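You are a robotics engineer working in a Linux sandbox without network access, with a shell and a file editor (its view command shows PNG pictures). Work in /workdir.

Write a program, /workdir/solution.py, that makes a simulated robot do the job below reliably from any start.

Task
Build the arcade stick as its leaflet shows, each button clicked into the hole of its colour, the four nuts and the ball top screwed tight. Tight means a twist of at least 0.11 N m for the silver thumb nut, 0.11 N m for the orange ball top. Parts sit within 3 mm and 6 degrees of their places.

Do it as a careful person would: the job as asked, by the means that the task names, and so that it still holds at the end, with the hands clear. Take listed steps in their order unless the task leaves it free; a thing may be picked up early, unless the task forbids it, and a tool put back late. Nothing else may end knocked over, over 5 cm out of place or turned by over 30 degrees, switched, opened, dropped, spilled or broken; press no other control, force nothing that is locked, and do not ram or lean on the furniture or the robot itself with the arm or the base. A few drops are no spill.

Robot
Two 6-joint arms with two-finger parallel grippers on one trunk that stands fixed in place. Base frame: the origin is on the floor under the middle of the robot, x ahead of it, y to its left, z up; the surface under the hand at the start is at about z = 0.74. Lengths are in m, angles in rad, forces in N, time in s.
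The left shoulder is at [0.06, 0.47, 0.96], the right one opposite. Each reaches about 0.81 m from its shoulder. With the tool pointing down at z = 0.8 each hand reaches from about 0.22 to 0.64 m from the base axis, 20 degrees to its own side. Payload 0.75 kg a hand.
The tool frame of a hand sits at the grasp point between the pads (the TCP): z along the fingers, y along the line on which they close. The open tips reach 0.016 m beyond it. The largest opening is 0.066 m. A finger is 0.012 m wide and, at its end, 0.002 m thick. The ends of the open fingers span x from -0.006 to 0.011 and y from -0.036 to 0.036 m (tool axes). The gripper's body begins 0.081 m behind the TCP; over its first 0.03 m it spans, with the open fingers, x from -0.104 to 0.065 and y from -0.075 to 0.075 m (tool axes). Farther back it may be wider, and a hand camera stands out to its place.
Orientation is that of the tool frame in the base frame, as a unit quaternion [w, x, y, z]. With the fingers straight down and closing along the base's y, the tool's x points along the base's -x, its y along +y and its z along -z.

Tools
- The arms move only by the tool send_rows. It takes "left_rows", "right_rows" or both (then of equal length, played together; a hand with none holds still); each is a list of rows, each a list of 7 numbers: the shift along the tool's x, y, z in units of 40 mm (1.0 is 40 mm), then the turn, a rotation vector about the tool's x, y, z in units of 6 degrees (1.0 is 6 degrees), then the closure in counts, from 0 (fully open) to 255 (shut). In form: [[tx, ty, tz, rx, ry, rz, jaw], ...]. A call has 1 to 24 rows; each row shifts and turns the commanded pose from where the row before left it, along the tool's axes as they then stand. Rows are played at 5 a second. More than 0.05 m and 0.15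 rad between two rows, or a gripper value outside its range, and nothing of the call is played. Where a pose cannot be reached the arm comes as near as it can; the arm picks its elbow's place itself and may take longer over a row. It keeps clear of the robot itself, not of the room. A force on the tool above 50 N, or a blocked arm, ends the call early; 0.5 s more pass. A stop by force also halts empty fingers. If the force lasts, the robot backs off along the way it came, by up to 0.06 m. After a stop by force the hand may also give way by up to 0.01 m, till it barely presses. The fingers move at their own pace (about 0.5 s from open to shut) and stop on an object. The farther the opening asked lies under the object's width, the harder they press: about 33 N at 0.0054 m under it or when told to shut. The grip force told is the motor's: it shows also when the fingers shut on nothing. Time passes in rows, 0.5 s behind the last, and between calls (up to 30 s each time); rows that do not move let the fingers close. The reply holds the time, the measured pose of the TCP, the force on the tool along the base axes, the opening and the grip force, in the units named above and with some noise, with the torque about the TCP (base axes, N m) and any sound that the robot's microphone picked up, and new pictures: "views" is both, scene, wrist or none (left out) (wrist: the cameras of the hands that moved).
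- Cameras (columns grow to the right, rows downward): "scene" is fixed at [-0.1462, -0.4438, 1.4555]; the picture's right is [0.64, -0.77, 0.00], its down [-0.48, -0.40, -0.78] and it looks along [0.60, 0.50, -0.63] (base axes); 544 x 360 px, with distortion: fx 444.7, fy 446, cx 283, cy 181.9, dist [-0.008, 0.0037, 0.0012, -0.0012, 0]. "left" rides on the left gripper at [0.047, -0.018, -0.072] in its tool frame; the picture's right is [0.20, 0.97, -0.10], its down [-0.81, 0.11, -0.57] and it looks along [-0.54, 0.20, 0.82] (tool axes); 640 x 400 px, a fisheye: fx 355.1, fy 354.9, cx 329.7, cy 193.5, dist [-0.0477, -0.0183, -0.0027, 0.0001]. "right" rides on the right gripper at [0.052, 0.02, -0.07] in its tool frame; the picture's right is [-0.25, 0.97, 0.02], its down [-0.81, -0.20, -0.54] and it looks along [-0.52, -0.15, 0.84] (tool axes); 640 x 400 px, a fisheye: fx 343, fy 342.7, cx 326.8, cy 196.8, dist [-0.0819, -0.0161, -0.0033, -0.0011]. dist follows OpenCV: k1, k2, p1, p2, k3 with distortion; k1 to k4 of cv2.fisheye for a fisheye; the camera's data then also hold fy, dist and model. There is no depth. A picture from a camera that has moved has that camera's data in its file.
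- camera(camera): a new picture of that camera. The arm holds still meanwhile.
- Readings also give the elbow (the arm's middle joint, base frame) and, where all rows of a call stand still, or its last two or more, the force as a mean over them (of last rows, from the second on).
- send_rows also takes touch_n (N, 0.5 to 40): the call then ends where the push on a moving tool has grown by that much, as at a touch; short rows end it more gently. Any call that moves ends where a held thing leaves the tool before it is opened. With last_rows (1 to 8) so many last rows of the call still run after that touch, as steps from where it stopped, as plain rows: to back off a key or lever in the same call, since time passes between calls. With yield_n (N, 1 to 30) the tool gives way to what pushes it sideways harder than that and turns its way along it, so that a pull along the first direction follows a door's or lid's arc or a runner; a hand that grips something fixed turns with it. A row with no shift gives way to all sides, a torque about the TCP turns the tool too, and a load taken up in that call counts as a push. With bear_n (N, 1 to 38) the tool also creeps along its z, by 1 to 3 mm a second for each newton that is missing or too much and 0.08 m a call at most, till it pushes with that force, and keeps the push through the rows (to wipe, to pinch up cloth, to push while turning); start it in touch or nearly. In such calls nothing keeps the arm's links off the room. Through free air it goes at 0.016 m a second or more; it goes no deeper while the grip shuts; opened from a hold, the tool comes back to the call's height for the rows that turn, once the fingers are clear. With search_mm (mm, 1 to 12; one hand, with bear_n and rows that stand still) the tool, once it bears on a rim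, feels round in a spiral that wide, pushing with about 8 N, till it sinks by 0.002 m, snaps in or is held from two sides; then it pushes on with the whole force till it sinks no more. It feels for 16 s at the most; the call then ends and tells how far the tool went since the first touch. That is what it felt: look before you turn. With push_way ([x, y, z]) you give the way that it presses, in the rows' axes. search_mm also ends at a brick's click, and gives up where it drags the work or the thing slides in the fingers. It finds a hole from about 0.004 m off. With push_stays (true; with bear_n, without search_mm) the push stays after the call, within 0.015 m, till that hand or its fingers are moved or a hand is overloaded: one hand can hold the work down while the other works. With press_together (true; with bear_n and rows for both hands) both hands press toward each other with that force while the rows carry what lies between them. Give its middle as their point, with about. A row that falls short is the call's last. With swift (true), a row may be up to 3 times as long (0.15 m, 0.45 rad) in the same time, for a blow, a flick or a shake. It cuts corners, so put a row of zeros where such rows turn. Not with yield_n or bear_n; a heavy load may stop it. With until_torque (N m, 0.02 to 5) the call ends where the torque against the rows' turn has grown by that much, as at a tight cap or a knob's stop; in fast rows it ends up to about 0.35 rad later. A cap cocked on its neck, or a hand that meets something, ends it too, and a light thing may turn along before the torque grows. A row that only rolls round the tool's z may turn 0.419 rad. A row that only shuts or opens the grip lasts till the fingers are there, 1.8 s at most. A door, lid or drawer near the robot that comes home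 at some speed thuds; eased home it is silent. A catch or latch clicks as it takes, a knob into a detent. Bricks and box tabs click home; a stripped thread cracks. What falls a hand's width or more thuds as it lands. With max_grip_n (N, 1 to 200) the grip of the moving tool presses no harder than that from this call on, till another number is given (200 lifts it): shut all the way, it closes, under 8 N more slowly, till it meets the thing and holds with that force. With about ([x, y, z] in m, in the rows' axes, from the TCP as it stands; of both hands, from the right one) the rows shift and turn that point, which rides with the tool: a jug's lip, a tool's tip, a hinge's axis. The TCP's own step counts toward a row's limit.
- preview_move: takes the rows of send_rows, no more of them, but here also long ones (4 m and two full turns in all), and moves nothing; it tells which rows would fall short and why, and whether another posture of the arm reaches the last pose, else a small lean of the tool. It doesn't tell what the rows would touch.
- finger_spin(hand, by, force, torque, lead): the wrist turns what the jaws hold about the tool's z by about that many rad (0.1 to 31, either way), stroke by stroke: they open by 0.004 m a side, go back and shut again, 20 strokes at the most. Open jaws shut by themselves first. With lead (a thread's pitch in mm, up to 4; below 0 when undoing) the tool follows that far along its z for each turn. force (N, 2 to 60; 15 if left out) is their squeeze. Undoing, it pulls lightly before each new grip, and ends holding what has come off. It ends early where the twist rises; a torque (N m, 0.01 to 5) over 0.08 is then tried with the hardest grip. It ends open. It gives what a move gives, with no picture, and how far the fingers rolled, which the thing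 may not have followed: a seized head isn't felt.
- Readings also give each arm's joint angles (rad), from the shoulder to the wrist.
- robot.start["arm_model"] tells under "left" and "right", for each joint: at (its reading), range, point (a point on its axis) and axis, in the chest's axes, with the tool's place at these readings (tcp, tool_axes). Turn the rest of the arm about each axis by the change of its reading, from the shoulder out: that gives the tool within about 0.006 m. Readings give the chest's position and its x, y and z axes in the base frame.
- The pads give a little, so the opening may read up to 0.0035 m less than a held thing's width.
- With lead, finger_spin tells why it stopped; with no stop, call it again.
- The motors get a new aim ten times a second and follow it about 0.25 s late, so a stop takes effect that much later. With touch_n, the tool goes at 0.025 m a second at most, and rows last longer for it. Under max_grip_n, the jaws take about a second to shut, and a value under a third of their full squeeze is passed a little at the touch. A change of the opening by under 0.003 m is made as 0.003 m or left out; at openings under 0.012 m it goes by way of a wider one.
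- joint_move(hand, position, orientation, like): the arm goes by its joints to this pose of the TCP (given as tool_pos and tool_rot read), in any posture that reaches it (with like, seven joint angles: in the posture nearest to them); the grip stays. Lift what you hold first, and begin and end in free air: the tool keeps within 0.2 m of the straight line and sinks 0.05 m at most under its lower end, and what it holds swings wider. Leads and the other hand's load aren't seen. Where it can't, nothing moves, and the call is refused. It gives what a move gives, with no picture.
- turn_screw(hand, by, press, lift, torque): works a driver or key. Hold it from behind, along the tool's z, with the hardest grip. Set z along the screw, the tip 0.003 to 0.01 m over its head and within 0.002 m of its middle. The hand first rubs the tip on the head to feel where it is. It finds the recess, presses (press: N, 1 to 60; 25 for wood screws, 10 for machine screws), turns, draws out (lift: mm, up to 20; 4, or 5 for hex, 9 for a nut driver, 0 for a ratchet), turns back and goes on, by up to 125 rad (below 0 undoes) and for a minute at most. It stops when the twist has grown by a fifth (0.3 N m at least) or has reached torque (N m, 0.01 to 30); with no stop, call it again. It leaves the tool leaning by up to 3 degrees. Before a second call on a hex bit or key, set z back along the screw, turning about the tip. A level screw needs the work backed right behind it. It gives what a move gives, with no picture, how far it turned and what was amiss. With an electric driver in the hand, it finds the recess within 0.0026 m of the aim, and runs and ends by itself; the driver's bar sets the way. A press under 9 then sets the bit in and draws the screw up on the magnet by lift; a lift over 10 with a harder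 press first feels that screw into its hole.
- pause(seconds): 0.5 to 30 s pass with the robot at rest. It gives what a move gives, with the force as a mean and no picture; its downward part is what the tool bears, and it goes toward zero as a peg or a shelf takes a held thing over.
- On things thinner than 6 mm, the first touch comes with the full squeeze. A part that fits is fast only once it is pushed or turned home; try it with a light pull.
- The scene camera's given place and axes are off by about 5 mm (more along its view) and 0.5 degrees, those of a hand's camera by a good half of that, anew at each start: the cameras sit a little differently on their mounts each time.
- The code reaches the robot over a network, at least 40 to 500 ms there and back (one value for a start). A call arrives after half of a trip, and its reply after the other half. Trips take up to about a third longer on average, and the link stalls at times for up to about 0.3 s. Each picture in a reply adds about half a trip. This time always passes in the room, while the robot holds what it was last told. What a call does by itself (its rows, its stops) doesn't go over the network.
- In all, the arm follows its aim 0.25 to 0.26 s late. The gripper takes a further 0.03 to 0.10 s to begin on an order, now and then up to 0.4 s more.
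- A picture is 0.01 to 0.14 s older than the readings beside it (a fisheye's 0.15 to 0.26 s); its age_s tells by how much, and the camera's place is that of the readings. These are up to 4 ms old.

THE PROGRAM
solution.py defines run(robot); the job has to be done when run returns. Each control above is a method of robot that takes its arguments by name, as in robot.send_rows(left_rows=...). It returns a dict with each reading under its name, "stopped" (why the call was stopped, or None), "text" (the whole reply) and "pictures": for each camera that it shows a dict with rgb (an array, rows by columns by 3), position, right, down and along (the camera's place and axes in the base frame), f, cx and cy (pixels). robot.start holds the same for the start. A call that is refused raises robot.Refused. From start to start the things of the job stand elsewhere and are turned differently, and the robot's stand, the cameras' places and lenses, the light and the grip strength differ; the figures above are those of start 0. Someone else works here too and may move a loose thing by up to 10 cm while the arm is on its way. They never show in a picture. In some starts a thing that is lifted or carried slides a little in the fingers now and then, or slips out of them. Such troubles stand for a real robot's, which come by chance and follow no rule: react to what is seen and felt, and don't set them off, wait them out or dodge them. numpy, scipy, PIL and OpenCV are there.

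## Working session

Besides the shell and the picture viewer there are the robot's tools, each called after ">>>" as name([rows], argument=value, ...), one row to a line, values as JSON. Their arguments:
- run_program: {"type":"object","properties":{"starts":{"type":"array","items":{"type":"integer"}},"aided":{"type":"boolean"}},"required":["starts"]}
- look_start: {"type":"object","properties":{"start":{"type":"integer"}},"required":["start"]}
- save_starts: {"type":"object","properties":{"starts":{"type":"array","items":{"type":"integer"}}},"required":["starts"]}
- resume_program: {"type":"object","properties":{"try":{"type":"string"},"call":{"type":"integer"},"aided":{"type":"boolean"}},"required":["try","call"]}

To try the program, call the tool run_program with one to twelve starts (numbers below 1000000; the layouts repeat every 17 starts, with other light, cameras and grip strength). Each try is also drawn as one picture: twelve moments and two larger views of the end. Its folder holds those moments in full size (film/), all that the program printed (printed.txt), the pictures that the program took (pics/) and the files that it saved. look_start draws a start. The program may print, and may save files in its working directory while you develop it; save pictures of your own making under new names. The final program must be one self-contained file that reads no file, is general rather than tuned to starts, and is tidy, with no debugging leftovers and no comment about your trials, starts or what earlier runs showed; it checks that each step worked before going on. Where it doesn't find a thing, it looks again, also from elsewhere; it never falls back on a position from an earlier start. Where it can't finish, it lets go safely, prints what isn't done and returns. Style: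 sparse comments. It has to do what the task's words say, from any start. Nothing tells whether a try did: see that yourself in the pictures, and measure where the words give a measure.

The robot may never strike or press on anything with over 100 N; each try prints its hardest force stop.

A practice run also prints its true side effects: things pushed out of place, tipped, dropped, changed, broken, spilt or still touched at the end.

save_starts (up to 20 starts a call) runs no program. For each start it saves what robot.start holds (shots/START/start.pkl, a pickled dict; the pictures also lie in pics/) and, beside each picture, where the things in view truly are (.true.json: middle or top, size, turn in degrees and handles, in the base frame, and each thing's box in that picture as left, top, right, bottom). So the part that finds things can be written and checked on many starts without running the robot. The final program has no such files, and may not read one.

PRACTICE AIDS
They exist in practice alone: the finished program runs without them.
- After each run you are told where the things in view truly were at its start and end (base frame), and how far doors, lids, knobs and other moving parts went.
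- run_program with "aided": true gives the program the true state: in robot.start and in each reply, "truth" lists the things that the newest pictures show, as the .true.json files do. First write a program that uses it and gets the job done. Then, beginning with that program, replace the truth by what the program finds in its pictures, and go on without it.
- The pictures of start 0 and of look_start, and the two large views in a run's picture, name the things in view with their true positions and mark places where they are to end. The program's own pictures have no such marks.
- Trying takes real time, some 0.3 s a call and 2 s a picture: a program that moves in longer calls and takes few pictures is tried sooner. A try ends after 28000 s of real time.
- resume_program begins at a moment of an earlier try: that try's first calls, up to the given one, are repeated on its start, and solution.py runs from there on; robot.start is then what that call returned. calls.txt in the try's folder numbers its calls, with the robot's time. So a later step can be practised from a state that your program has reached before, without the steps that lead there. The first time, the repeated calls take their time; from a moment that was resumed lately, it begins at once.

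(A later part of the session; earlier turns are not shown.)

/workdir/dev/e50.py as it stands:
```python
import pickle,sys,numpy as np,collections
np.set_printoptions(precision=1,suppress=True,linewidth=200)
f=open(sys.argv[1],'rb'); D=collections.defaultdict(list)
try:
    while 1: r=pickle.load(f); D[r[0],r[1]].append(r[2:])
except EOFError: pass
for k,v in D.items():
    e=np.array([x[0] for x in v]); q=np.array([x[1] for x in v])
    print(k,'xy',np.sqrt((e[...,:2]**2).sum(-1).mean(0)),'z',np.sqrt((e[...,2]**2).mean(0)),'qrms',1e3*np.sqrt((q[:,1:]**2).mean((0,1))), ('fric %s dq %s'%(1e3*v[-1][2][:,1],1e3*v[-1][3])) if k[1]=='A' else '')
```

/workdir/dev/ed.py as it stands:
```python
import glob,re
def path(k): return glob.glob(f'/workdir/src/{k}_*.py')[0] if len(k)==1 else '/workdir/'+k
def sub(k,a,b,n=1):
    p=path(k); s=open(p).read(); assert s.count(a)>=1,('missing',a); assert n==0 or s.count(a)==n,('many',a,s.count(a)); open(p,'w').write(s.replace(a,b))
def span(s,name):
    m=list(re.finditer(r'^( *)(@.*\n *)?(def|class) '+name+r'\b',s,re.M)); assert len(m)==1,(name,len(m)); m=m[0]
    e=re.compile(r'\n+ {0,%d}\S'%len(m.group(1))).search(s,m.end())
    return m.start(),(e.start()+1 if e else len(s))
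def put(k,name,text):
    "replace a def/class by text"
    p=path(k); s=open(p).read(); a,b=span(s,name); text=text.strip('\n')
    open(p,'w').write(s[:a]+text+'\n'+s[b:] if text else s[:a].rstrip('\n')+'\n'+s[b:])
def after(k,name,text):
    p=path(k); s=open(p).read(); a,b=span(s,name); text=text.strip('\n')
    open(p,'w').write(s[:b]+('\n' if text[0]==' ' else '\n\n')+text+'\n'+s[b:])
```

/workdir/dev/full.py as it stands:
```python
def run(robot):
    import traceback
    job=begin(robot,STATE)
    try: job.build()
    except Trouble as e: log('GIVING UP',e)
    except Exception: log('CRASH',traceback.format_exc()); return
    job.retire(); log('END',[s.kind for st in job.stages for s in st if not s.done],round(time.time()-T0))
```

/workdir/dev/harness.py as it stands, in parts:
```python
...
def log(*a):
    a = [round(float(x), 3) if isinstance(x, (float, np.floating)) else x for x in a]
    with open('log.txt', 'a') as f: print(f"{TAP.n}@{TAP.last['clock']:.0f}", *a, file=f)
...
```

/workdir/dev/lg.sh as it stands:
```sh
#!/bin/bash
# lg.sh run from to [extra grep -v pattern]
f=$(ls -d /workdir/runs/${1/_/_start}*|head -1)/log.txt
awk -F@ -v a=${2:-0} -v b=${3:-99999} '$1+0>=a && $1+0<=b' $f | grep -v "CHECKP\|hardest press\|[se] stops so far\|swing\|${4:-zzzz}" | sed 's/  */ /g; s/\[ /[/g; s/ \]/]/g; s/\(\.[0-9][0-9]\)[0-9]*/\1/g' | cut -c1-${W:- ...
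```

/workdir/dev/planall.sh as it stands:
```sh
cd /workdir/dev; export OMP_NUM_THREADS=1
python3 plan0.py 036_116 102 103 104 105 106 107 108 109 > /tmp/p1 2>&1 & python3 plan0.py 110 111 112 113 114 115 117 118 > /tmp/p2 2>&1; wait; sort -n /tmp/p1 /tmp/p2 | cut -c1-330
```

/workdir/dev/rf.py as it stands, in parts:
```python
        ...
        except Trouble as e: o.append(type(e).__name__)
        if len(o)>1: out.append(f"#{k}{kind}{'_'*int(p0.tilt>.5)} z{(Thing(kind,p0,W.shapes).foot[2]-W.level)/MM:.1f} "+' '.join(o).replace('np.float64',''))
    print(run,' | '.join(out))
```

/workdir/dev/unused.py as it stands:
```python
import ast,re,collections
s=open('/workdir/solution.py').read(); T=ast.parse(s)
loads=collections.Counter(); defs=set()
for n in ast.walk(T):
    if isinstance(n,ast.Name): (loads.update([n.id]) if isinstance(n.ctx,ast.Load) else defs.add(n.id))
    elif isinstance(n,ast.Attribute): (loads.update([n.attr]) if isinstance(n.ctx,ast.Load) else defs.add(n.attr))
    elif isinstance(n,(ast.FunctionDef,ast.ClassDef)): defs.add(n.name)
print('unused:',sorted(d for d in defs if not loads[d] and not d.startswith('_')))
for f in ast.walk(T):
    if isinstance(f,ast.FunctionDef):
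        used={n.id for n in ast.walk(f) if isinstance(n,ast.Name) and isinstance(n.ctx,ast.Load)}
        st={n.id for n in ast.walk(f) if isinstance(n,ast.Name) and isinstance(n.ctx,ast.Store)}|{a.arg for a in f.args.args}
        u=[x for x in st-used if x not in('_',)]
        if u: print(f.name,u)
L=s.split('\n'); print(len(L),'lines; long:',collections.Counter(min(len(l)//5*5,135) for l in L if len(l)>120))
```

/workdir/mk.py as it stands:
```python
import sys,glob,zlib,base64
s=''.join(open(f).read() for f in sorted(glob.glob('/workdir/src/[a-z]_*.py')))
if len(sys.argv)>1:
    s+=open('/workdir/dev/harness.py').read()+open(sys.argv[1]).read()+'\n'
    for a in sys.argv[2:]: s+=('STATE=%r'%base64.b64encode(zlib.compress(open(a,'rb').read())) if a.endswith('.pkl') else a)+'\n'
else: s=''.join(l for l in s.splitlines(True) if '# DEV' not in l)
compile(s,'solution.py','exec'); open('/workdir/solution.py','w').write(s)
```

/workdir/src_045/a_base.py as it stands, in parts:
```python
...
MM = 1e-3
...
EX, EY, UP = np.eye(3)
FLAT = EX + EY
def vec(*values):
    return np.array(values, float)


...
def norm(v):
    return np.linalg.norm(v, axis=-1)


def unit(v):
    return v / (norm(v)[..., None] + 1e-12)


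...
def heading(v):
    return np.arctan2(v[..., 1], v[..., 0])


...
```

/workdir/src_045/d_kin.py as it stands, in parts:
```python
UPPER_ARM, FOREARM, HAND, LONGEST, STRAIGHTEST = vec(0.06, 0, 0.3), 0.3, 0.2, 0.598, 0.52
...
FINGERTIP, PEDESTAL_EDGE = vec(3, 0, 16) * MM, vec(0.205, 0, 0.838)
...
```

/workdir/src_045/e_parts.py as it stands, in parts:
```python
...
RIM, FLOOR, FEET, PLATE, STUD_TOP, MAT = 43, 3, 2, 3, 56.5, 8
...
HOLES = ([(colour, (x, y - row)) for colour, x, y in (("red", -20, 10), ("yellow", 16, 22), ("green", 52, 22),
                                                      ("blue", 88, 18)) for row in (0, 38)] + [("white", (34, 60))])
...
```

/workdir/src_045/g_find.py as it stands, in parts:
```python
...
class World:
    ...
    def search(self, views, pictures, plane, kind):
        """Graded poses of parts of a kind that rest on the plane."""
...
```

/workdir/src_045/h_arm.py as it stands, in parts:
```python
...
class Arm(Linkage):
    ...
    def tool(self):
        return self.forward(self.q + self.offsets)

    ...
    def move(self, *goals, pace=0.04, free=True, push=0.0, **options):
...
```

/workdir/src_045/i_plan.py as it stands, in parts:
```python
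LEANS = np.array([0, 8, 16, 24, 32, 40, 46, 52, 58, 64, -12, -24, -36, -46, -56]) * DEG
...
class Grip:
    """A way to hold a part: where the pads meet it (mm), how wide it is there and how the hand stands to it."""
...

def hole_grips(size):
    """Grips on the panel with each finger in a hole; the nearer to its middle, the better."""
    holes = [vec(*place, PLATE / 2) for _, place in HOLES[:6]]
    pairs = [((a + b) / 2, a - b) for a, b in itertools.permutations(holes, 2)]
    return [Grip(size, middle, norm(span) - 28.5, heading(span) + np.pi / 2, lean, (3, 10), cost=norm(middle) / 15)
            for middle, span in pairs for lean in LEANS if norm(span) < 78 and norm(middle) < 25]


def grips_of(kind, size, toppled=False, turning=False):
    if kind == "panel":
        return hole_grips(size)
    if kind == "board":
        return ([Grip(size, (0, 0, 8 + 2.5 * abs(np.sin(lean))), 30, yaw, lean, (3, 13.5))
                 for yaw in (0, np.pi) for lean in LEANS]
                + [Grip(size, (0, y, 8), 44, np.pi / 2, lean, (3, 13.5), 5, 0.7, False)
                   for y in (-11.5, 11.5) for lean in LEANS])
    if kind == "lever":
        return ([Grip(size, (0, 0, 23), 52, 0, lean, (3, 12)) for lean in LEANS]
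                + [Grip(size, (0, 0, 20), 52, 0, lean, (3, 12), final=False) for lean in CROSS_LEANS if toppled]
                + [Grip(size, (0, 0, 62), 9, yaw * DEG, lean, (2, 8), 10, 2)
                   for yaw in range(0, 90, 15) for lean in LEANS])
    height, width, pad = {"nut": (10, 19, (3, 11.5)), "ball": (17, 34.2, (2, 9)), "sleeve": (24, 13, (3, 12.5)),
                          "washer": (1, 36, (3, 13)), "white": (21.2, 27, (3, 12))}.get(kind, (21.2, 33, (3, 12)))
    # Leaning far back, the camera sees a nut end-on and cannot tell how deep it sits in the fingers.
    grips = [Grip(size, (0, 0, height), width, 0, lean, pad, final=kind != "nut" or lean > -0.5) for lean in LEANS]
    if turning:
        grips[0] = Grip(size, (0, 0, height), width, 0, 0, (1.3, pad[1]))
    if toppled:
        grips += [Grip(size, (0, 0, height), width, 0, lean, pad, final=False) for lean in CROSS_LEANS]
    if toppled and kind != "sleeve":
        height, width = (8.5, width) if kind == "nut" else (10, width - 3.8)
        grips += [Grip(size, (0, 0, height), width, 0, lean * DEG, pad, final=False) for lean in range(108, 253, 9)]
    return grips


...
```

>>> resume_program(try="045_start183", call=83)

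```text
start 183: the program ran to its end; ended at 1042 s after 577 calls; force stops 0; side effects: none; picture: runs/048_start183/film.png
truly, at the start (base frame, m): encoder board middle [0.538, -0.313, 0.758], turned -104.0 degrees; lever unit middle [0.644, -0.13, 0.784], turned -21.0 degrees; control panel middle [0.572, 0.24, 0.759], turned 160.0 degrees; shaft sleeve middle [0.324, -0.104, 0.76], turned 63.0 degrees; dust washer middle [0.394, 0.002, 0.753], turned -111.0 degrees; silver thumb nut middle [0.384, 0.109, 0.752], turned 146.0 degrees; silver thumb nut middle [0.357, 0.01, 0.752], turned -67.0 degrees; silver thumb nut middle [0.506, 0.147, 0.752], turned -44.0 degrees; silver thumb nut middle [0.428, 0.091, 0.752], turned -123.0 degrees; red arcade button middle [0.469, -0.408, 0.751], turned -106.0 degrees; red arcade button middle [0.375, -0.205, 0.758], turned -151.0 degrees; yellow arcade button middle [0.302, -0.166, 0.758], turned 35.0 degrees; yellow arcade button middle [0.421, -0.38, 0.751], turned -8.0 degrees; green arcade button middle [0.343, -0.358, 0.751], turned 66.0 degrees; green arcade button middle [0.262, -0.375, 0.751], turned 18.0 degrees; blue arcade button middle [0.301, -0.219, 0.758], turned -171.0 degrees
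truly, at the end (base frame, m): encoder board middle [0.529, -0.043, 0.76], turned -104.0 degrees; lever unit middle [0.553, 0.055, 0.788], turned -14.0 degrees; control panel middle [0.572, 0.24, 0.759], turned 160.0 degrees; shaft sleeve middle [0.324, -0.104, 0.76], turned 63.0 degrees; dust washer middle [0.394, 0.002, 0.753], turned -111.0 degrees; silver thumb nut middle [0.384, 0.109, 0.752], turned 146.0 degrees; silver thumb nut middle [0.357, 0.01, 0.752], turned -67.0 degrees; silver thumb nut middle [0.506, 0.147, 0.752], turned -44.0 degrees; silver thumb nut middle [0.428, 0.091, 0.752], turned -123.0 degrees; red arcade button middle [0.469, -0.408, 0.751], turned -106.0 degrees; red arcade button middle [0.375, -0.205, 0.758], turned -151.0 degrees; yellow arcade button middle [0.302, -0.166, 0.758], turned 35.0 degrees; yellow arcade button middle [0.421, -0.38, 0.751], turned -8.0 degrees; green arcade button middle [0.343, -0.358, 0.751], turned 66.0 degrees; green arcade button middle [0.262, -0.375, 0.751], turned 18.0 degrees; blue arcade button middle [0.301, -0.219, 0.758], turned -171.0 degrees
```

```bash
cd /workdir && python3 dev/e50.py runs/048_start183/exp.pkl | cut -c1-120
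```

```text
('far', 'A') xy [2.1 1.5 0.9 1.5 1. ] z [4.2 3.1 2.3 3.  2.4] qrms [0.9 4.2 5.3 3.3 7.  4.8] fric [ 5.  11.9  8.1  1.5  
('far', 'H') xy [1.5 1.3 0.9 1.2 0.9] z [1.8 2.3 2.5 1.5 2.2] qrms [ 0.7  6.3 10.9  2.4  7.1  3.2] 
('far', 'I') xy [2.3 1.4 1.8 2.  1.8] z [2.1 2.2 2.3 2.1 1.9] qrms [ 1.7  6.5 13.6  4.1  7.6  4.1] 
('far', 'J') xy [1.6 2.1 1.4 1.7 1.3] z [1.4 3.1 1.2 1.5 2.6] qrms [ 1.5  6.8 13.1  2.4  7.8  1.5] 
('57', 'A') xy [2.1 1.8 1.1 1.8 0.9] z [2.5 3.6 2.1 1.7 2.9] qrms [1.2 3.2 9.  2.1 6.1 2.9] fric [ 5.1 11.6  8.1  1.5  2
('57', 'H') xy [1.3 1.2 1.  1.  1.1] z [1.4 0.9 1.5 0.9 2. ] qrms [1.  4.2 7.4 1.7 5.  3.1] 
('57', 'I') xy [1.2 1.2 0.9 1.  1. ] z [0.6 1.9 1.3 1.5 0.9] qrms [ 0.5  5.6 10.1  1.9  8.1  2.4] 
('57', 'J') xy [1.9 1.2 1.  1.7 1.3] z [1.5 1.1 1.2 0.7 1.8] qrms [1.2 5.6 9.6 1.4 4.8 2.8] 
('50', 'A') xy [1.5 1.5 0.9 0.7 1.4] z [2.2 2.3 1.9 2.2 2.5] qrms [1.  6.3 5.3 2.6 4.5 3.2] fric [ 5.3 12.   8.2  1.5  2
('50', 'H') xy [0.9 1.3 1.1 1.3 1.1] z [1.1 1.1 0.6 1.  0.9] qrms [0.8 1.5 3.7 2.3 4.  3.5] 
('50', 'I') xy [1.1 1.9 0.9 1.2 1.4] z [1.3 1.  0.6 0.8 0.8] qrms [1.9 3.6 4.6 1.8 4.4 1.5] 
('50', 'J') xy [1.3 1.3 1.  1.2 0.7] z [0.9 0.5 1.3 0.3 1.4] qrms [1.5 3.2 5.2 2.3 4.3 3.8] 
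('37', 'A') xy [0.9 1.4 0.9 1.5 0.8] z [0.9 1.4 1.  0.9 1. ] qrms [1.5 2.8 2.2 3.1 3.1 4.2] fric [ 5.4 12.3  8.1  1.2  2
('37', 'H') xy [0.9 1.1 1.1 1.4 0.8] z [0.4 0.9 1.1 0.8 0.3] qrms [1.2 2.5 2.8 2.8 5.2 3. ] 
('37', 'I') xy [1.7 1.9 1.1 1.7 0.9] z [0.9 1.3 1.6 0.9 1.1] qrms [1.7 3.8 2.7 2.5 4.6 3.9] 
('37', 'J') xy [1.4 1.3 1.  1.2 0.8] z [0.8 0.5 1.  1.  0.5] qrms [0.9 2.5 3.2 3.6 4.  3.3] 
```

```bash
cd /workdir && ls runs | tail -3 && cp -r src /workdir/src_045 && grep -n "def reach" -A12 src/h_arm.py && python3 - <<'E'
import glob,re,numpy as np
for f in sorted(glob.glob('/workdir/runs/04[0-5]*/log.txt')):
    for l in open(f):
        m=re.search(r'#(\d+) hold (\w+) ([\d.]+)/([\d.]+) \[([^]]*)\] \[([^]]*)\]',l)
        if m and float(m[3])>0.45:
            d=np.linalg.norm([float(x) for x in m[5].split()]); a=np.linalg.norm([float(x) for x in m[6].split()][:2])
            if d>6 or a>15: print(f.split('/')[3],m[1],m[2],m[3],m[4],round(d,1),round(a))
E
```

```text
046_start183
047_start183
048_start183
144:    def reach(self, goal, tolerance, tries=4):
145-        """Comes down on the goal until it is met or blocked; always from above, so that the friction repeats."""
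146-        lag = self.lag.copy()
147-        for attempt in range(tries):
148-            if norm((self.tool(FINGERTIP) - goal(FINGERTIP)) / (tolerance, tolerance, 1.5 * MM)) < 1:
149-                break
150-            self.move(goal + 3 * MM * UP, goal, pace=0.01)
151-            if (self.tool.p - goal.p)[2] > (4 if attempt else 9) * MM:
152-                self.lag = lag
153-                break
154-
155-    def learn_lag(self, shortfall, way, travel):
156-        self.lag_doubt[:, 0, 0] += (8e-4 + 0.02 * min(travel, 0.3)) ** 2
042_start156 37 nut 0.59 0.69 6.5 2
042_start164 32 nut 0.50 0.72 6.3 2
042_start164 93 sleeve 0.50 0.50 15.0 8
042_start164 94 sleeve 0.74 0.57 14.3 9
043_start154 87 white 0.73 0.74 0.7 21
045_start180 37 nut 0.48 0.69 6.7 2
045_start181 92 sleeve 0.57 0.51 20.6 2
045_start181 96 sleeve 0.53 0.59 9.5 0
045_start181 97 sleeve 0.81 0.63 9.9 3
045_start184 48 nut 0.57 0.67 6.9 8
045_start185 79 sleeve 0.64 0.44 15.7 60
045_start185 84 sleeve 0.48 0.59 9.2 4
```

```bash
cd /workdir && export OMP_NUM_THREADS=1 && diff -r src src_045 && cat > /tmp/p.py <<'E'
import sys; sys.path.insert(0,'/workdir/dev')
from ed import *
put('h','reach','''
    def reach(self, goal, tolerance, tries=4):
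        """Comes down on the goal until it is met or blocked; always outward too, so that the friction repeats."""
        lag, hop = self.lag.copy(), goal + (5 * UP + 1.5 * unit((self.shoulder - goal(-HAND * UP)) * FLAT)) * MM
        for attempt in range(tries):
            if norm((self.tool(FINGERTIP) - goal(FINGERTIP)) / (tolerance, tolerance, 1.5 * MM)) < 1:
                break
            self.move(hop, hop, goal, pace=0.012)
            if (self.tool.p - goal.p)[2] > (4 if attempt else 9) * MM:
                self.lag = lag
                break
''')
sub('i','''    # Leaning far back, the camera sees a nut end-on and cannot tell how deep it sits in the fingers.
    grips = [Grip(size, (0, 0, height), width, 0, lean, pad, final=kind != "nut" or lean > -0.5) for lean in LEANS]
''','''    # Leaning far back, the camera sees a nut or the sleeve end-on and cannot tell how deep it sits in the fingers.
    grips = [Grip(size, (0, 0, height), width, 0, lean, pad, final=kind not in ("nut", "sleeve") or lean > -0.5)
             for lean in LEANS]
''')
put('i','hole_grips','''
def hole_grips(size):
    """Grips on the panel with each finger in a hole, which it meets sooner if it leans; best near the middle."""
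    holes = [vec(*place, PLATE / 2) for _, place in HOLES[:6]]
    pairs = [((a + b) / 2, a - b) for a, b in itertools.permutations(holes, 2)]
    return [Grip(size, middle, norm(span) - 28.5 + 9 * np.sin(lean) ** 2, heading(span) + np.pi / 2, lean,
                 (3, 10 - 3 * abs(lean)), cost=norm(middle) / 15)
            for middle, span in pairs for lean in LEANS if norm(span) < 78 and norm(middle) < 25]
''')
E
python3 /tmp/p.py && python3 mk.py && python3 dev/unused.py; cat dev/planall.sh; cat dev/plan1.py | head -40
```

```text
unused: []
rest ['self']
check_hold ['self']
let_go ['self']
2005 lines; long: Counter()
cd /workdir/dev; export OMP_NUM_THREADS=1
python3 plan0.py 036_116 102 103 104 105 106 107 108 109 > /tmp/p1 2>&1 & python3 plan0.py 110 111 112 113 114 115 117 118 > /tmp/p2 2>&1; wait; sort -n /tmp/p1 /tmp/p2 | cut -c1-330
from lib import *
top=RIM+PLATE
for n,k,p,i in ((102,'lever',(*SEAT,FLOOR),0),(118,'lever',(*SEAT,FLOOR),0),(111,'board',(*PINS,PIN_BED),0),(115,'panel',(0,0,RIM),0),(118,'yellow',(16,22,60),1)):
    S,A,V,W=pickle.load(open(f'/tmp/b{n}.pkl','rb')); arms=list(A.values())
    W.level=W.case.pose.p[2]-FEET*W.size; W.resize(1)
    t=W.of_kind(k)[i]; room=Room(W,t); G=grips_of(k,W.size,True); goal=W.case.pose@Pose(vec(*p)*W.size)
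    print(n%17,k,t.pose.p/MM,round(t.pose.yaw/DEG),'case',W.case.pose.p/MM,'in case frame',W.case.pose.inv(t.pose.p)/W.size,'backdrop',W.backdrop.inv(t.pose.p)[0]/MM)
    for nm,P in (('start',t.squared),('end',goal)):
        f=ways(room,arms,k,P,G); print('  ',nm,[(a.side[0],round(g.lean/DEG),round(g.tool.yaw/DEG),round(c[0],1)) for (a,g),c in f.items()][:12])
        if not f:
            old=Room.crowding; Room.crowding=lambda *a:0; f=ways(room,arms,k,P,G); Room.crowding=old
            for (a,g),c in sorted(f.items(),key=lambda kv:kv[1][0])[:8]:
                pts,r=hand_points(g.opening); gp=room.gaps((c[1]@g.tool)(pts),r); print('     free',a.side[0],round(g.lean/DEG),round(c[0],1),'gap',round(gp.min()/MM,1),pts[gp.argmin()]/MM,(c[1]@g.tool)(pts[gp.argmin()])/MM)
```

```bash
cd /workdir && cat dev/plan0.py | tail -22; time bash dev/planall.sh | cut -c1-260
```

```text
from lib import *
for n in sys.argv[1:]:
    
    if '_' in n: J=last_state(n.replace('_','_start'),50); W,arms=J.world,J.arms; n=n.split('_')[1]
    else: S,A,V,W=pickle.load(open(f'/tmp/b{n}.pkl','rb')); arms=list(A.values())
    t0=time.time(); out=[]
    W.resize(1); W.misses=[]
    top=RIM+PLATE
    steps=[('board',(*PINS,PIN_BED),0),('lever',(*SEAT,FLOOR),0),('panel',(0,0,RIM),0)]+[('nut',(*s,top),4.5) for s in STUDS[::-1]]+[(c,(*p,top-20.3),12) for c,p in HOLES]+[('sleeve',(*SEAT,FLOOR+COLLAR_TOP),20),('washer',(*SEAT,top),8),('ball',(*SEAT,FLOOR+SHOULDER),5)]
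    for k,p,rest in steps:
        seat=Pose(vec(*p)*W.size); goal=W.case.pose@seat; t=[t for t in W.of_kind(k) if t.seat is None][0]; s=k[:3]+('_' if t.pose.tilt>.5 else ':')
        for i in range(3):
            l=plan_leg(W,arms,t,goal+rest*W.size*UP)
            if not np.isfinite(l.cost): s+='XXXXXXXX'; break
            s+=f'{l.arm.side[0]}{l.grip.lean/DEG:.0f}{chr(42)*int(l.grip.cost==2)}({l.cost:.0f})'; t.pose=l.end
            if l.final: break
        t.pose=goal; t.seat=seat
        if k in SCREWED:
            try: a,g,y,sw=plan_strokes(W,arms,t); s+=f'[{a.side[0]}{g.lean/DEG:.0f} {sw:.1f}]'
            except Trouble: s+='[XX]'
        if 'X' in s or '_' in s or k in('board','lever','panel') or l.cost>4.5 or k in SCREWED and sw<2: out.append(s)
    print(int(n)%17,' '.join(out),round(time.time()-t0),flush=True)
0 boa:r-36(4) lev:r46*(14)l8(1) pan:l8(1) nut:l40(5)[r40 1.5] 5
1 boa:r16(2) lev:r8(7)l32(4) pan:l32(3) nut:l32(3)[l40 0.7] bal:r46(5)[l32 1.8] 2
2 boa:r8(5)l16(1) lev:r24(6)l0(1) pan:l0(1) 5
3 boa:r8(5)l16(2) lev:l40*(8) pan:l0(1) nut:l32(3)[l40 1.5] nut_l-88(8)l46(5)[l0 5.8] blu_r40(5) 6
4 boa:r32(3) lev:r8(5)l16(1) pan:l0(1) nut:l24(3)[r32 1.8] 4
5 boa:r0(5)l16(1) lev:l40*(8) pan:l0(1) nut:l32(3)[r40 1.6] 5
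6 boa:r-24(3) lev:r32(7)l8(1) pan:l16(2) nut:r40(4)[r32 1.8] nut:l16(1)[l24 2.0] gre_r40(5) 3
7 boa:r24(2) lev:r16(7)l-12(1) pan:l0(1) nut:l32(3)[r32 2.0] bal:r46(5)[l0 5.8] 2
8 boa:r16(1) lev:r-46(7) pan:l8(1) nut:r24(2)[r16 2.0] 2
9 boa:r0(10)l40(6) lev:r-24(7)l16(2) pan:l16(2) nut:l40(5)[r40 1.2] nut:l24(2)[l32 1.8] gre:r40(5) whi_r52(7) 6
10 boa:r-12(5)l24(2) lev:l16(2) pan:l0(1) nut:l-24(5)[l32 1.7] whi_r46(5) 4
11 boa:r32(8)l0(0) lev:l32(3) pan:l0(1) red_r88(7)l-46(4) gre_r-46(7)l0(1) whi_r88(8)l-46(5) sle_l76(8)l46(5) 7
12 boa:r0(5)l16(1) lev:l24(5) pan:l0(1) nut:l24(2)[l32 1.7] 3
13 boa:r24(2) lev:r40*(8) pan:l32(6) nut:l32(3)[l40 0.7] bal:r46(5)[l32 1.8] 2
14 boa:r0(5)l24(2) lev:r16(6)l16(2) pan:l0(1) nut:l32(3)[r32 1.8] red:r46(6) 5
15 boa:r16(2) lev:r40*(8) pan:l16(2) nut:l24(2)[l32 1.9] sle_l88(8)l46(4) 3
16 boa:r32(8)l16(1) lev:l52*(12) pan:l0(1) nut:l32(3)[l40 1.4] 4
real	0m38.712s
user	1m7.266s
sys	0m1.556s
```

```bash
cd /workdir && export OMP_NUM_THREADS=1 && python3 mk.py dev/full.py && df -h /workdir | tail -1
```

```text
/dev/vda        252G   23G   59G  29% /
```

>>> run_program(starts=[200,198,202,188,196,186])

```text
start 200: the program ran to its end; ended at 1893 s after 1020 calls; force stops 0; side effects: none; picture: runs/049_start200/film.png
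truly, at the start (base frame, m): encoder board middle [0.538, -0.313, 0.758], turned -104.0 degrees; lever unit middle [0.644, -0.13, 0.784], turned -21.0 degrees; control panel middle [0.572, 0.24, 0.759], turned 160.0 degrees; shaft sleeve middle [0.324, -0.104, 0.76], turned 63.0 degrees; dust washer middle [0.394, 0.002, 0.753], turned -111.0 degrees; silver thumb nut middle [0.384, 0.109, 0.752], turned 146.0 degrees; silver thumb nut middle [0.357, 0.01, 0.752], turned -67.0 degrees; silver thumb nut middle [0.506, 0.147, 0.752], turned -44.0 degrees; silver thumb nut middle [0.428, 0.091, 0.752], turned -123.0 degrees; red arcade button middle [0.469, -0.408, 0.751], turned -106.0 degrees; red arcade button middle [0.375, -0.205, 0.758], turned -151.0 degrees; yellow arcade button middle [0.302, -0.166, 0.758], turned 35.0 degrees; yellow arcade button middle [0.421, -0.38, 0.751], turned -8.0 degrees; green arcade button middle [0.343, -0.358, 0.751], turned 66.0 degrees; green arcade button middle [0.262, -0.375, 0.751], turned 18.0 degrees; blue arcade button middle [0.301, -0.219, 0.758], turned -171.0 degrees
truly, at the end (base frame, m): control panel middle [0.53, -0.008, 0.788], turned -103.0 degrees; shaft sleeve middle [0.545, 0.057, 0.801], turned 71.0 degrees; dust washer middle [0.545, 0.056, 0.791], turned -48.0 degrees; silver thumb nut middle [0.449, -0.096, 0.796], turned 23.0 degrees; silver thumb nut middle [0.568, -0.122, 0.796], turned -91.0 degrees; silver thumb nut middle [0.612, 0.079, 0.796], turned -25.0 degrees; silver thumb nut middle [0.493, 0.105, 0.796], turned -161.0 degrees; red arcade button middle [0.509, 0.016, 0.785], turned -159.0 degrees; red arcade button middle [0.543, 0.008, 0.785], turned -66.0 degrees; yellow arcade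 button middle [0.512, -0.02, 0.785], turned -36.0 degrees; yellow arcade button middle [0.547, -0.027, 0.785], turned 112.0 degrees; green arcade button middle [0.54, -0.06, 0.785], turned 179.0 degrees; green arcade button middle [0.505, -0.052, 0.785], turned -90.0 degrees; blue arcade button middle [0.494, -0.084, 0.785], turned 176.0 degrees; blue arcade button middle [0.529, -0.092, 0.785], turned 145.0 degrees; small start button middle [0.578, -0.051, 0.785], turned -49.0 degrees
The nut is tight at 0.27 N m.
The nut is tight at 0.23 N m.
The nut is tight at 0.25 N m.
The nut is tight at 0.24 N m.
The ball is tight at 0.36 N m.

start 198: the program ran to its end; ended at 1783 s after 920 calls; force stops 0; side effects: none; picture: runs/049_start198/film.png
truly, at the start (base frame, m): encoder board middle [0.569, -0.017, 0.753], turned -83.0 degrees; lever unit middle [0.596, 0.076, 0.779], turned 91.0 degrees; control panel middle [0.404, 0.506, 0.755], turned 10.0 degrees; shaft sleeve middle [0.266, 0.163, 0.739], turned 97.0 degrees; dust washer middle [0.328, 0.225, 0.749], turned 95.0 degrees; silver thumb nut middle [0.277, 0.373, 0.747], turned -161.0 degrees; silver thumb nut middle [0.299, 0.201, 0.747], turned -101.0 degrees; silver thumb nut middle [0.315, 0.375, 0.747], turned -89.0 degrees; silver thumb nut middle [0.341, 0.345, 0.747], turned -173.0 degrees; red arcade button middle [0.28, -0.058, 0.748], turned 97.0 degrees; red arcade button middle [0.4, 0.051, 0.754], turned -132.0 degrees; yellow arcade button middle [0.334, 0.299, 0.754], turned -1.0 degrees; yellow arcade button middle [0.473, -0.037, 0.754], turned -155.0 degrees; green arcade button middle [0.385, -0.119, 0.746], turned -155.0 degrees; green arcade button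 middle [0.503, -0.118, 0.748], turned -127.0 degrees; blue arcade button middle [0.636, -0.106, 0.746], turned -100.0 degrees
truly, at the end (base frame, m): control panel middle [0.457, 0.264, 0.784], turned -83.0 degrees; dust washer middle [0.448, 0.331, 0.786], turned 89.0 degrees; silver thumb nut middle [0.409, 0.156, 0.792], turned -92.0 degrees; silver thumb nut middle [0.529, 0.171, 0.792], turned -100.0 degrees; silver thumb nut middle [0.504, 0.373, 0.792], turned 10.0 degrees; silver thumb nut middle [0.384, 0.358, 0.792], turned -131.0 degrees; red arcade button middle [0.429, 0.28, 0.78], turned -49.0 degrees; red arcade button middle [0.464, 0.284, 0.78], turned -108.0 degrees; yellow arcade button middle [0.479, 0.252, 0.78], turned -28.0 degrees; yellow arcade button middle [0.444, 0.248, 0.78], turned -54.0 degrees; green arcade button middle [0.483, 0.219, 0.78], turned 152.0 degrees; green arcade button middle [0.448, 0.215, 0.78], turned 139.0 degrees; blue arcade button middle [0.448, 0.181, 0.78], turned 8.0 degrees; blue arcade button middle [0.483, 0.186, 0.78], turned 19.0 degrees; small start button middle [0.516, 0.24, 0.78], turned 31.0 degrees; orange ball top middle [0.448, 0.331, 0.828], turned -168.0 degrees
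The nut is tight at 0.29 N m.
The nut is tight at 0.29 N m.
The nut is tight at 0.28 N m.
The nut is tight at 0.38 N m.
Setback: the fingers missed the white button
Setback: the fingers did not get down to the white button
The ball is tight at 0.44 N m.

start 202: the program ran to its end; ended at 1800 s after 887 calls; force stops 0; side effects: none; picture: runs/049_start202/film.png
truly, at the start (base frame, m): encoder board middle [0.54, -0.304, 0.758], turned -99.0 degrees; lever unit middle [0.627, -0.083, 0.784], turned 84.0 degrees; control panel middle [0.527, 0.253, 0.759], turned -12.0 degrees; shaft sleeve middle [0.286, -0.023, 0.743], turned 81.0 degrees; dust washer middle [0.367, 0.004, 0.753], turned 86.0 degrees; silver thumb nut middle [0.373, 0.129, 0.751], turned -27.0 degrees; silver thumb nut middle [0.332, 0.096, 0.751], turned 43.0 degrees; silver thumb nut middle [0.399, 0.151, 0.751], turned 94.0 degrees; silver thumb nut middle [0.408, 0.096, 0.751], turned 9.0 degrees; red arcade button middle [0.617, -0.236, 0.758], turned -89.0 degrees; red arcade button middle [0.391, -0.189, 0.758], turned 86.0 degrees; yellow arcade button middle [0.346, -0.125, 0.758], turned -3.0 degrees; yellow arcade button middle [0.435, -0.176, 0.758], turned -142.0 degrees; green arcade button middle [0.324, -0.39, 0.75], turned 59.0 degrees; green arcade button middle [0.388, -0.252, 0.758], turned 0.0 degrees; blue arcade button middle [0.469, -0.327, 0.758], turned -121.0 degrees
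truly, at the end (base frame, m): control panel middle [0.507, 0.005, 0.789], turned -98.0 degrees; shaft sleeve middle [0.517, 0.073, 0.802], turned -168.0 degrees; dust washer middle [0.516, 0.074, 0.791], turned 123.0 degrees; silver thumb nut middle [0.43, -0.091, 0.797], turned -106.0 degrees; silver thumb nut middle [0.553, -0.109, 0.797], turned -144.0 degrees; silver thumb nut middle [0.584, 0.099, 0.797], turned -9.0 degrees; silver thumb nut middle [0.461, 0.118, 0.797], turned -180.0 degrees; red arcade button middle [0.519, 0.022, 0.785], turned -36.0 degrees; red arcade button middle [0.483, 0.028, 0.785], turned 143.0 degrees; yellow arcade button middle [0.49, -0.008, 0.785], turned 70.0 degrees; yellow arcade button middle [0.526, -0.014, 0.785], turned 153.0 degrees; green arcade button middle [0.485, -0.042, 0.785], turned -20.0 degrees; green arcade button middle [0.521, -0.048, 0.785], turned -76.0 degrees; blue arcade button middle [0.512, -0.081, 0.785], turned -72.0 degrees; blue arcade button middle [0.476, -0.076, 0.785], turned 73.0 degrees; small start button middle [0.559, -0.036, 0.785], turned 46.0 degrees
The nut is tight at 0.32 N m.
Setback: the nut is not where it was
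The nut is tight at 0.35 N m.
The nut is tight at 0.22 N m.
The nut is tight at 0.24 N m.
The ball is tight at 0.37 N m.

start 188: the program ran to its end; ended at 2367 s after 1280 calls; force stops 0; side effects: none; picture: runs/049_start188/film.png
truly, at the start (base frame, m): encoder board middle [0.552, -0.33, 0.757], turned -103.0 degrees; lever unit middle [0.588, -0.221, 0.783], turned -108.0 degrees; control panel middle [0.574, 0.232, 0.758], turned -16.0 degrees; shaft sleeve middle [0.404, 0.215, 0.759], turned -120.0 degrees; dust washer middle [0.401, -0.008, 0.752], turned 86.0 degrees; silver thumb nut middle [0.424, -0.05, 0.75], turned -53.0 degrees; silver thumb nut middle [0.359, 0.019, 0.75], turned -129.0 degrees; silver thumb nut middle [0.526, 0.139, 0.75], turned -103.0 degrees; silver thumb nut middle [0.442, 0.053, 0.75], turned 101.0 degrees; red arcade button middle [0.322, -0.157, 0.757], turned -58.0 degrees; red arcade button middle [0.491, -0.357, 0.757], turned -33.0 degrees; yellow arcade button middle [0.416, -0.191, 0.757], turned 102.0 degrees; yellow arcade button middle [0.372, -0.315, 0.757], turned -177.0 degrees; green arcade button middle [0.438, -0.439, 0.749], turned -61.0 degrees; green arcade button middle [0.318, -0.401, 0.749], turned -21.0 degrees; blue arcade button middle [0.511, -0.21, 0.757], turned 138.0 degrees
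truly, at the end (base frame, m): control panel middle [0.539, -0.014, 0.788], turned -100.0 degrees; shaft sleeve middle [0.551, 0.055, 0.801], turned -42.0 degrees; dust washer middle [0.551, 0.056, 0.791], turned 74.0 degrees; silver thumb nut middle [0.459, -0.108, 0.796], turned 154.0 degrees; silver thumb nut middle [0.583, -0.129, 0.796], turned -12.0 degrees; silver thumb nut middle [0.619, 0.08, 0.796], turned 117.0 degrees; silver thumb nut middle [0.495, 0.102, 0.796], turned -119.0 degrees; red arcade button middle [0.516, 0.01, 0.784], turned 10.0 degrees; red arcade button middle [0.552, 0.003, 0.784], turned 85.0 degrees; yellow arcade button middle [0.557, -0.033, 0.784], turned -164.0 degrees; yellow arcade button middle [0.521, -0.026, 0.784], turned -68.0 degrees; green arcade button middle [0.551, -0.067, 0.784], turned 46.0 degrees; green arcade button middle [0.515, -0.061, 0.784], turned 89.0 degrees; blue arcade button middle [0.541, -0.101, 0.784], turned 153.0 degrees; blue arcade button middle [0.505, -0.094, 0.784], turned -64.0 degrees; small start button middle [0.59, -0.056, 0.784], turned 116.0 degrees
Setback: the fingers did not get down to the nut
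The nut is tight at 0.35 N m.
The nut is tight at 0.20 N m.
The nut is tight at 0.25 N m.
The nut is tight at 0.25 N m.
Setback: the yellow button is not in its hole
Setback: the yellow button is not where it was
Setback: the yellow button did not get over its place
Setback: the green button did not go in
Setback: the yellow button did not click
Setback: the yellow button did not click
Setback: the yellow button is not in its hole
The ball is tight at 0.24 N m.

start 196: the program ran to its end; ended at 2532 s after 1247 calls; force stops 0; side effects: none; picture: runs/049_start196/film.png
truly, at the start (base frame, m): encoder board middle [0.572, -0.205, 0.757], turned -59.0 degrees; lever unit middle [0.562, -0.077, 0.783], turned 87.0 degrees; control panel middle [0.592, 0.345, 0.758], turned -12.0 degrees; shaft sleeve middle [0.4, 0.2, 0.759], turned -148.0 degrees; dust washer middle [0.414, 0.104, 0.752], turned -107.0 degrees; silver thumb nut middle [0.435, 0.329, 0.75], turned -81.0 degrees; silver thumb nut middle [0.47, 0.253, 0.75], turned 42.0 degrees; silver thumb nut middle [0.467, 0.179, 0.75], turned -113.0 degrees; silver thumb nut middle [0.476, 0.212, 0.75], turned 81.0 degrees; red arcade button middle [0.494, -0.265, 0.757], turned -6.0 degrees; red arcade button middle [0.341, -0.046, 0.757], turned -84.0 degrees; yellow arcade button middle [0.417, -0.122, 0.757], turned -127.0 degrees; yellow arcade button middle [0.317, -0.115, 0.757], turned 40.0 degrees; green arcade button middle [0.329, -0.252, 0.75], turned 146.0 degrees; green arcade button middle [0.439, -0.081, 0.757], turned -29.0 degrees; blue arcade button middle [0.39, 0.057, 0.757], turned -83.0 degrees
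truly, at the end (base frame, m): control panel middle [0.552, 0.098, 0.788], turned -103.0 degrees; shaft sleeve middle [0.568, 0.166, 0.801], turned -134.0 degrees; dust washer middle [0.568, 0.165, 0.791], turned -49.0 degrees; silver thumb nut middle [0.637, 0.188, 0.796], turned -20.0 degrees; silver thumb nut middle [0.591, -0.018, 0.796], turned -91.0 degrees; silver thumb nut middle [0.469, 0.009, 0.796], turned 4.0 degrees; silver thumb nut middle [0.515, 0.215, 0.796], turned -124.0 degrees; red arcade button middle [0.53, 0.122, 0.784], turned 85.0 degrees; red arcade button middle [0.566, 0.114, 0.784], turned -21.0 degrees; yellow arcade button middle [0.534, 0.086, 0.784], turned -34.0 degrees; yellow arcade button middle [0.57, 0.078, 0.784], turned 67.0 degrees; green arcade button middle [0.527, 0.052, 0.784], turned -94.0 degrees; green arcade button middle [0.562, 0.044, 0.784], turned -40.0 degrees; blue arcade button middle [0.515, 0.019, 0.784], turned -158.0 degrees; blue arcade button middle [0.551, 0.011, 0.784], turned 129.0 degrees; small start button middle [0.601, 0.053, 0.784], turned -166.0 degrees
The nut is tight at 0.25 N m.
The nut is tight at 0.25 N m.
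The nut is tight at 0.28 N m.
The nut is tight at 0.23 N m.
Setback: the yellow button is not where it was
Setback: the green button is not in its hole
Setback: the green button is not where it was
Setback: the green button is not where it was
Setback: the green button is not where it was
The ball is tight at 0.24 N m.

start 186: the program ran to its end; ended at 2169 s after 1067 calls; force stops 0; side effects: none; picture: runs/049_start186/film.png
truly, at the start (base frame, m): encoder board middle [0.628, -0.147, 0.753], turned 82.0 degrees; lever unit middle [0.654, 0.0, 0.78], turned -107.0 degrees; control panel middle [0.49, 0.407, 0.755], turned 24.0 degrees; shaft sleeve middle [0.344, 0.026, 0.755], turned 121.0 degrees; dust washer middle [0.38, 0.123, 0.748], turned -110.0 degrees; silver thumb nut middle [0.349, 0.228, 0.746], turned -105.0 degrees; silver thumb nut middle [0.343, 0.136, 0.746], turned 106.0 degrees; silver thumb nut middle [0.41, 0.275, 0.746], turned 28.0 degrees; silver thumb nut middle [0.412, 0.179, 0.746], turned -44.0 degrees; red arcade button middle [0.502, -0.206, 0.753], turned 38.0 degrees; red arcade button middle [0.454, -0.053, 0.753], turned 23.0 degrees; yellow arcade button middle [0.664, -0.084, 0.753], turned 47.0 degrees; yellow arcade button middle [0.349, -0.105, 0.753], turned -96.0 degrees; green arcade button middle [0.347, -0.011, 0.753], turned -170.0 degrees; green arcade button middle [0.685, -0.206, 0.753], turned -35.0 degrees; blue arcade button middle [0.393, -0.216, 0.753], turned 32.0 degrees
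truly, at the end (base frame, m): encoder board middle [0.524, 0.114, 0.755], turned -91.0 degrees; lever unit middle [0.525, 0.221, 0.785], turned 178.0 degrees; control panel middle [0.523, 0.15, 0.785], turned -91.0 degrees; shaft sleeve middle [0.344, 0.026, 0.755], turned 121.0 degrees; dust washer middle [0.38, 0.123, 0.748], turned -110.0 degrees; silver thumb nut middle [0.586, 0.04, 0.794], turned 3.0 degrees; silver thumb nut middle [0.457, 0.042, 0.794], turned -76.0 degrees; silver thumb nut middle [0.59, 0.257, 0.794], turned -98.0 degrees; silver thumb nut middle [0.436, 0.24, 0.748], turned 45.0 degrees; red arcade button middle [0.502, -0.206, 0.753], turned 38.0 degrees; red arcade button middle [0.454, -0.053, 0.753], turned 23.0 degrees; yellow arcade button middle [0.664, -0.084, 0.753], turned 47.0 degrees; yellow arcade button middle [0.349, -0.105, 0.753], turned -96.0 degrees; green arcade button middle [0.347, -0.011, 0.753], turned -170.0 degrees; green arcade button middle [0.686, -0.206, 0.753], turned -35.0 degrees; blue arcade button middle [0.393, -0.216, 0.753], turned 32.0 degrees
Setback: the fingers did not get down to the lever
Setback: the fingers did not get down to the lever
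Setback: the fingers missed the nut
The nut is tight at 0.32 N m.
The nut is tight at 0.25 N m.
The nut is tight at 0.32 N m.
Setback: the nut is not on its thread
Setback: there is no way to bring the nut to its place
Setback: the nut lies another way than it seemed
Setback: there is no way to bring the nut to its place
Setback: the nut is not where it was
Setback: there is no way to bring the nut to its place
Setback: the nut is not where it was
Setback: there is no way to bring the nut to its place
Setback: there is no way to bring the nut to its place
Setback: the nut is not where it was
Setback: the nut lies another way than it seemed
Setback: there is no way to bring the nut to its place
Setback: there is no way to bring the nut to its place
```

```bash
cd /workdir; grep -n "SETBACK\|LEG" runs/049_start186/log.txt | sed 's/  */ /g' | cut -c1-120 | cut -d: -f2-
```

```text
45@76 LEG board right 24 False [ 621.45 -145.35 752.44] [394. -19. 743.13] 7.64
61@135 LEG board left 8 True [394.96 -17.73 743.13] [524.17 117.69 753. ] 1.4
84@183 LEG lever left 52 True [648.7 2.18 742.06] [522.02 224.29 747.99] 11.561
89@193 SETBACK the fingers did not get down to the lever
135@274 LEG lever left 52 True [648.03 1.29 743.62] [521.51 224.47 747.7 ] 13.555
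139@314 SETBACK the fingers did not get down to the lever
184@392 LEG lever left 52 True [647.66 1.5 743.04] [521. 224.33 748.1 ] 15.268
203@462 LEG panel left 0 True [482.22 408.15 757.33] [523.74 153.08 787.67] 0.961
223@496 LEG nut left 32 True [404.01 180.5 742.98] [590.93 46.79 795.42] 2.868
228@508 SETBACK the fingers missed the nut
274@589 LEG nut left 32 True [341.26 228.89 742.43] [590.42 46.68 795.39] 2.927
417@854 LEG nut left 0 True [402.88 277. 742.53] [584.61 255.81 796.09] 0.659
492@990 LEG nut left 8 True [336. 137.59 742.57] [452.26 42.51 795.96] 0.77
573@1132 LEG nut left -12 True [417.47 119.11 742.76] [453.39 260.68 795.48] 1.224
596@1182 SETBACK the nut is not on its thread
643@1265 SETBACK there is no way to bring the nut to its place
686@1349 LEG nut left -12 True [426.62 241.67 743.81] [453.02 260.79 795.24] 3.615
690@1379 SETBACK the nut lies another way than it seemed
691@1381 SETBACK there is no way to bring the nut to its place
738@1468 LEG nut left 225 False [426.41 241.56 757.92] [409.71 312.56 752.36] 15.732
740@1487 SETBACK the nut is not where it was
786@1568 SETBACK there is no way to bring the nut to its place
829@1654 LEG nut left -12 True [426.63 241.61 743.69] [453.05 260.88 795.32] 6.898
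832@1683 SETBACK the nut is not where it was
879@1770 SETBACK there is no way to bring the nut to its place
923@1858 SETBACK there is no way to bring the nut to its place
966@1945 LEG nut left 135 False [427.02 241.65 758.49] [388.45 289.98 752.36] 20.278
969@1972 SETBACK the nut is not where it was
1016@2058 LEG nut left 135 False [426.53 241.76 758.06] [388.45 289.98 752.36] 21.637
1019@2083 SETBACK the nut lies another way than it seemed
1020@2085 SETBACK there is no way to bring the nut to its place
1067@2169 SETBACK there is no way to bring the nut to its place
```

```bash
cd /workdir && W=150 dev/lg.sh 049_186 570 835 'review\| rej ' | uniq | sed 's/np.float64//g'
```

```text
573@1132 #37 work panel 0.93/0.51 [-0.32 -0.2 0.44] [0. 0. -0.4]
573@1132 LEG nut left -12 True [417.47 119.11 742.76] [453.39 260.68 795.48] 1.22
575@1138 #38 refind nut 0.84/1.00 [-0.38 0.24 -0.1] [-0.2 0.2 1.7] 0.83
579@1145 gripped nut 18.0 18.74 [1.48 0.87 -0.38]
580@1146 rose [0.13 -1.09 20.32]
582@1147 #39 hold nut 0.48/0.72 [0.9 -0.13 -0.07] [0. -0. 0.2] 0.48 0.37
585@1156 #40 hold nut 0.53/0.79 [0.58 0.34 -2.31] [0.4 0.9 0.2] 0.45 0.53
585@1156 #41 work panel 0.84/0.26 [0.78 -0.03 0.04] [-0.2 0. 0.]
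588@1161 at [0.78 1.42 4.14] 0
589@1162 at [-0.22 0.88 -3.05] 0
590@1164 at [0.05 0.55 -3.36] 0
591@1169 at [-0.05 -0.13 -3.51] 0
592@1170 STROKES left 0.0 5.65
596@1182 SETBACK the nut is not on its thread
643@1265 fallen? nut []
643@1265 looked around [('nut', [434.0, 238.0, 753.0], 85)] 20
643@1265 SETBACK there is no way to bring the nut to its place
686@1349 fallen? nut []
686@1349 looked around [('nut', [426.0, 242.0, 744.0], 5)] 20
686@1349 LEG nut left -12 True [426.62 241.67 743.81] [453.02 260.79 795.24] 3.61
690@1379 rivals 0.21 [(0.21, 6.4), (0.52, -5.7)]
690@1379 #42 refind nut 0.52/0.94 [1.76 0.69 -5.65] [-49. -75.4 -20.3] 0.52
690@1379 SETBACK the nut lies another way than it seemed
691@1381 SETBACK there is no way to bring the nut to its place
738@1468 fallen? nut []
738@1468 looked around [('nut', [426.0, 242.0, 758.0], 178)] 20
738@1468 LEG nut left 225 False [426.41 241.56 757.92] [409.71 312.56 752.36] 15.73
740@1487 #43 refind nut 0.37/1.00 [3.37 0.42 0.09] [14. -10.9 0.2] 0.36
740@1487 SETBACK the nut is not where it was
786@1568 fallen? nut []
786@1568 looked around [('nut', [434.0, 238.0, 753.0], 86)] 20
786@1568 SETBACK there is no way to bring the nut to its place
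829@1654 fallen? nut []
829@1654 looked around [('nut', [426.0, 242.0, 744.0], 4)] 20
829@1654 LEG nut left -12 True [426.63 241.61 743.69] [453.05 260.88 795.32] 6.89
832@1683 #44 refind nut 0.27/1.00 [-0.36 1.71 0.1] [-0.1 -0.4 0.3] 0.27
832@1683 SETBACK the nut is not where it was
```

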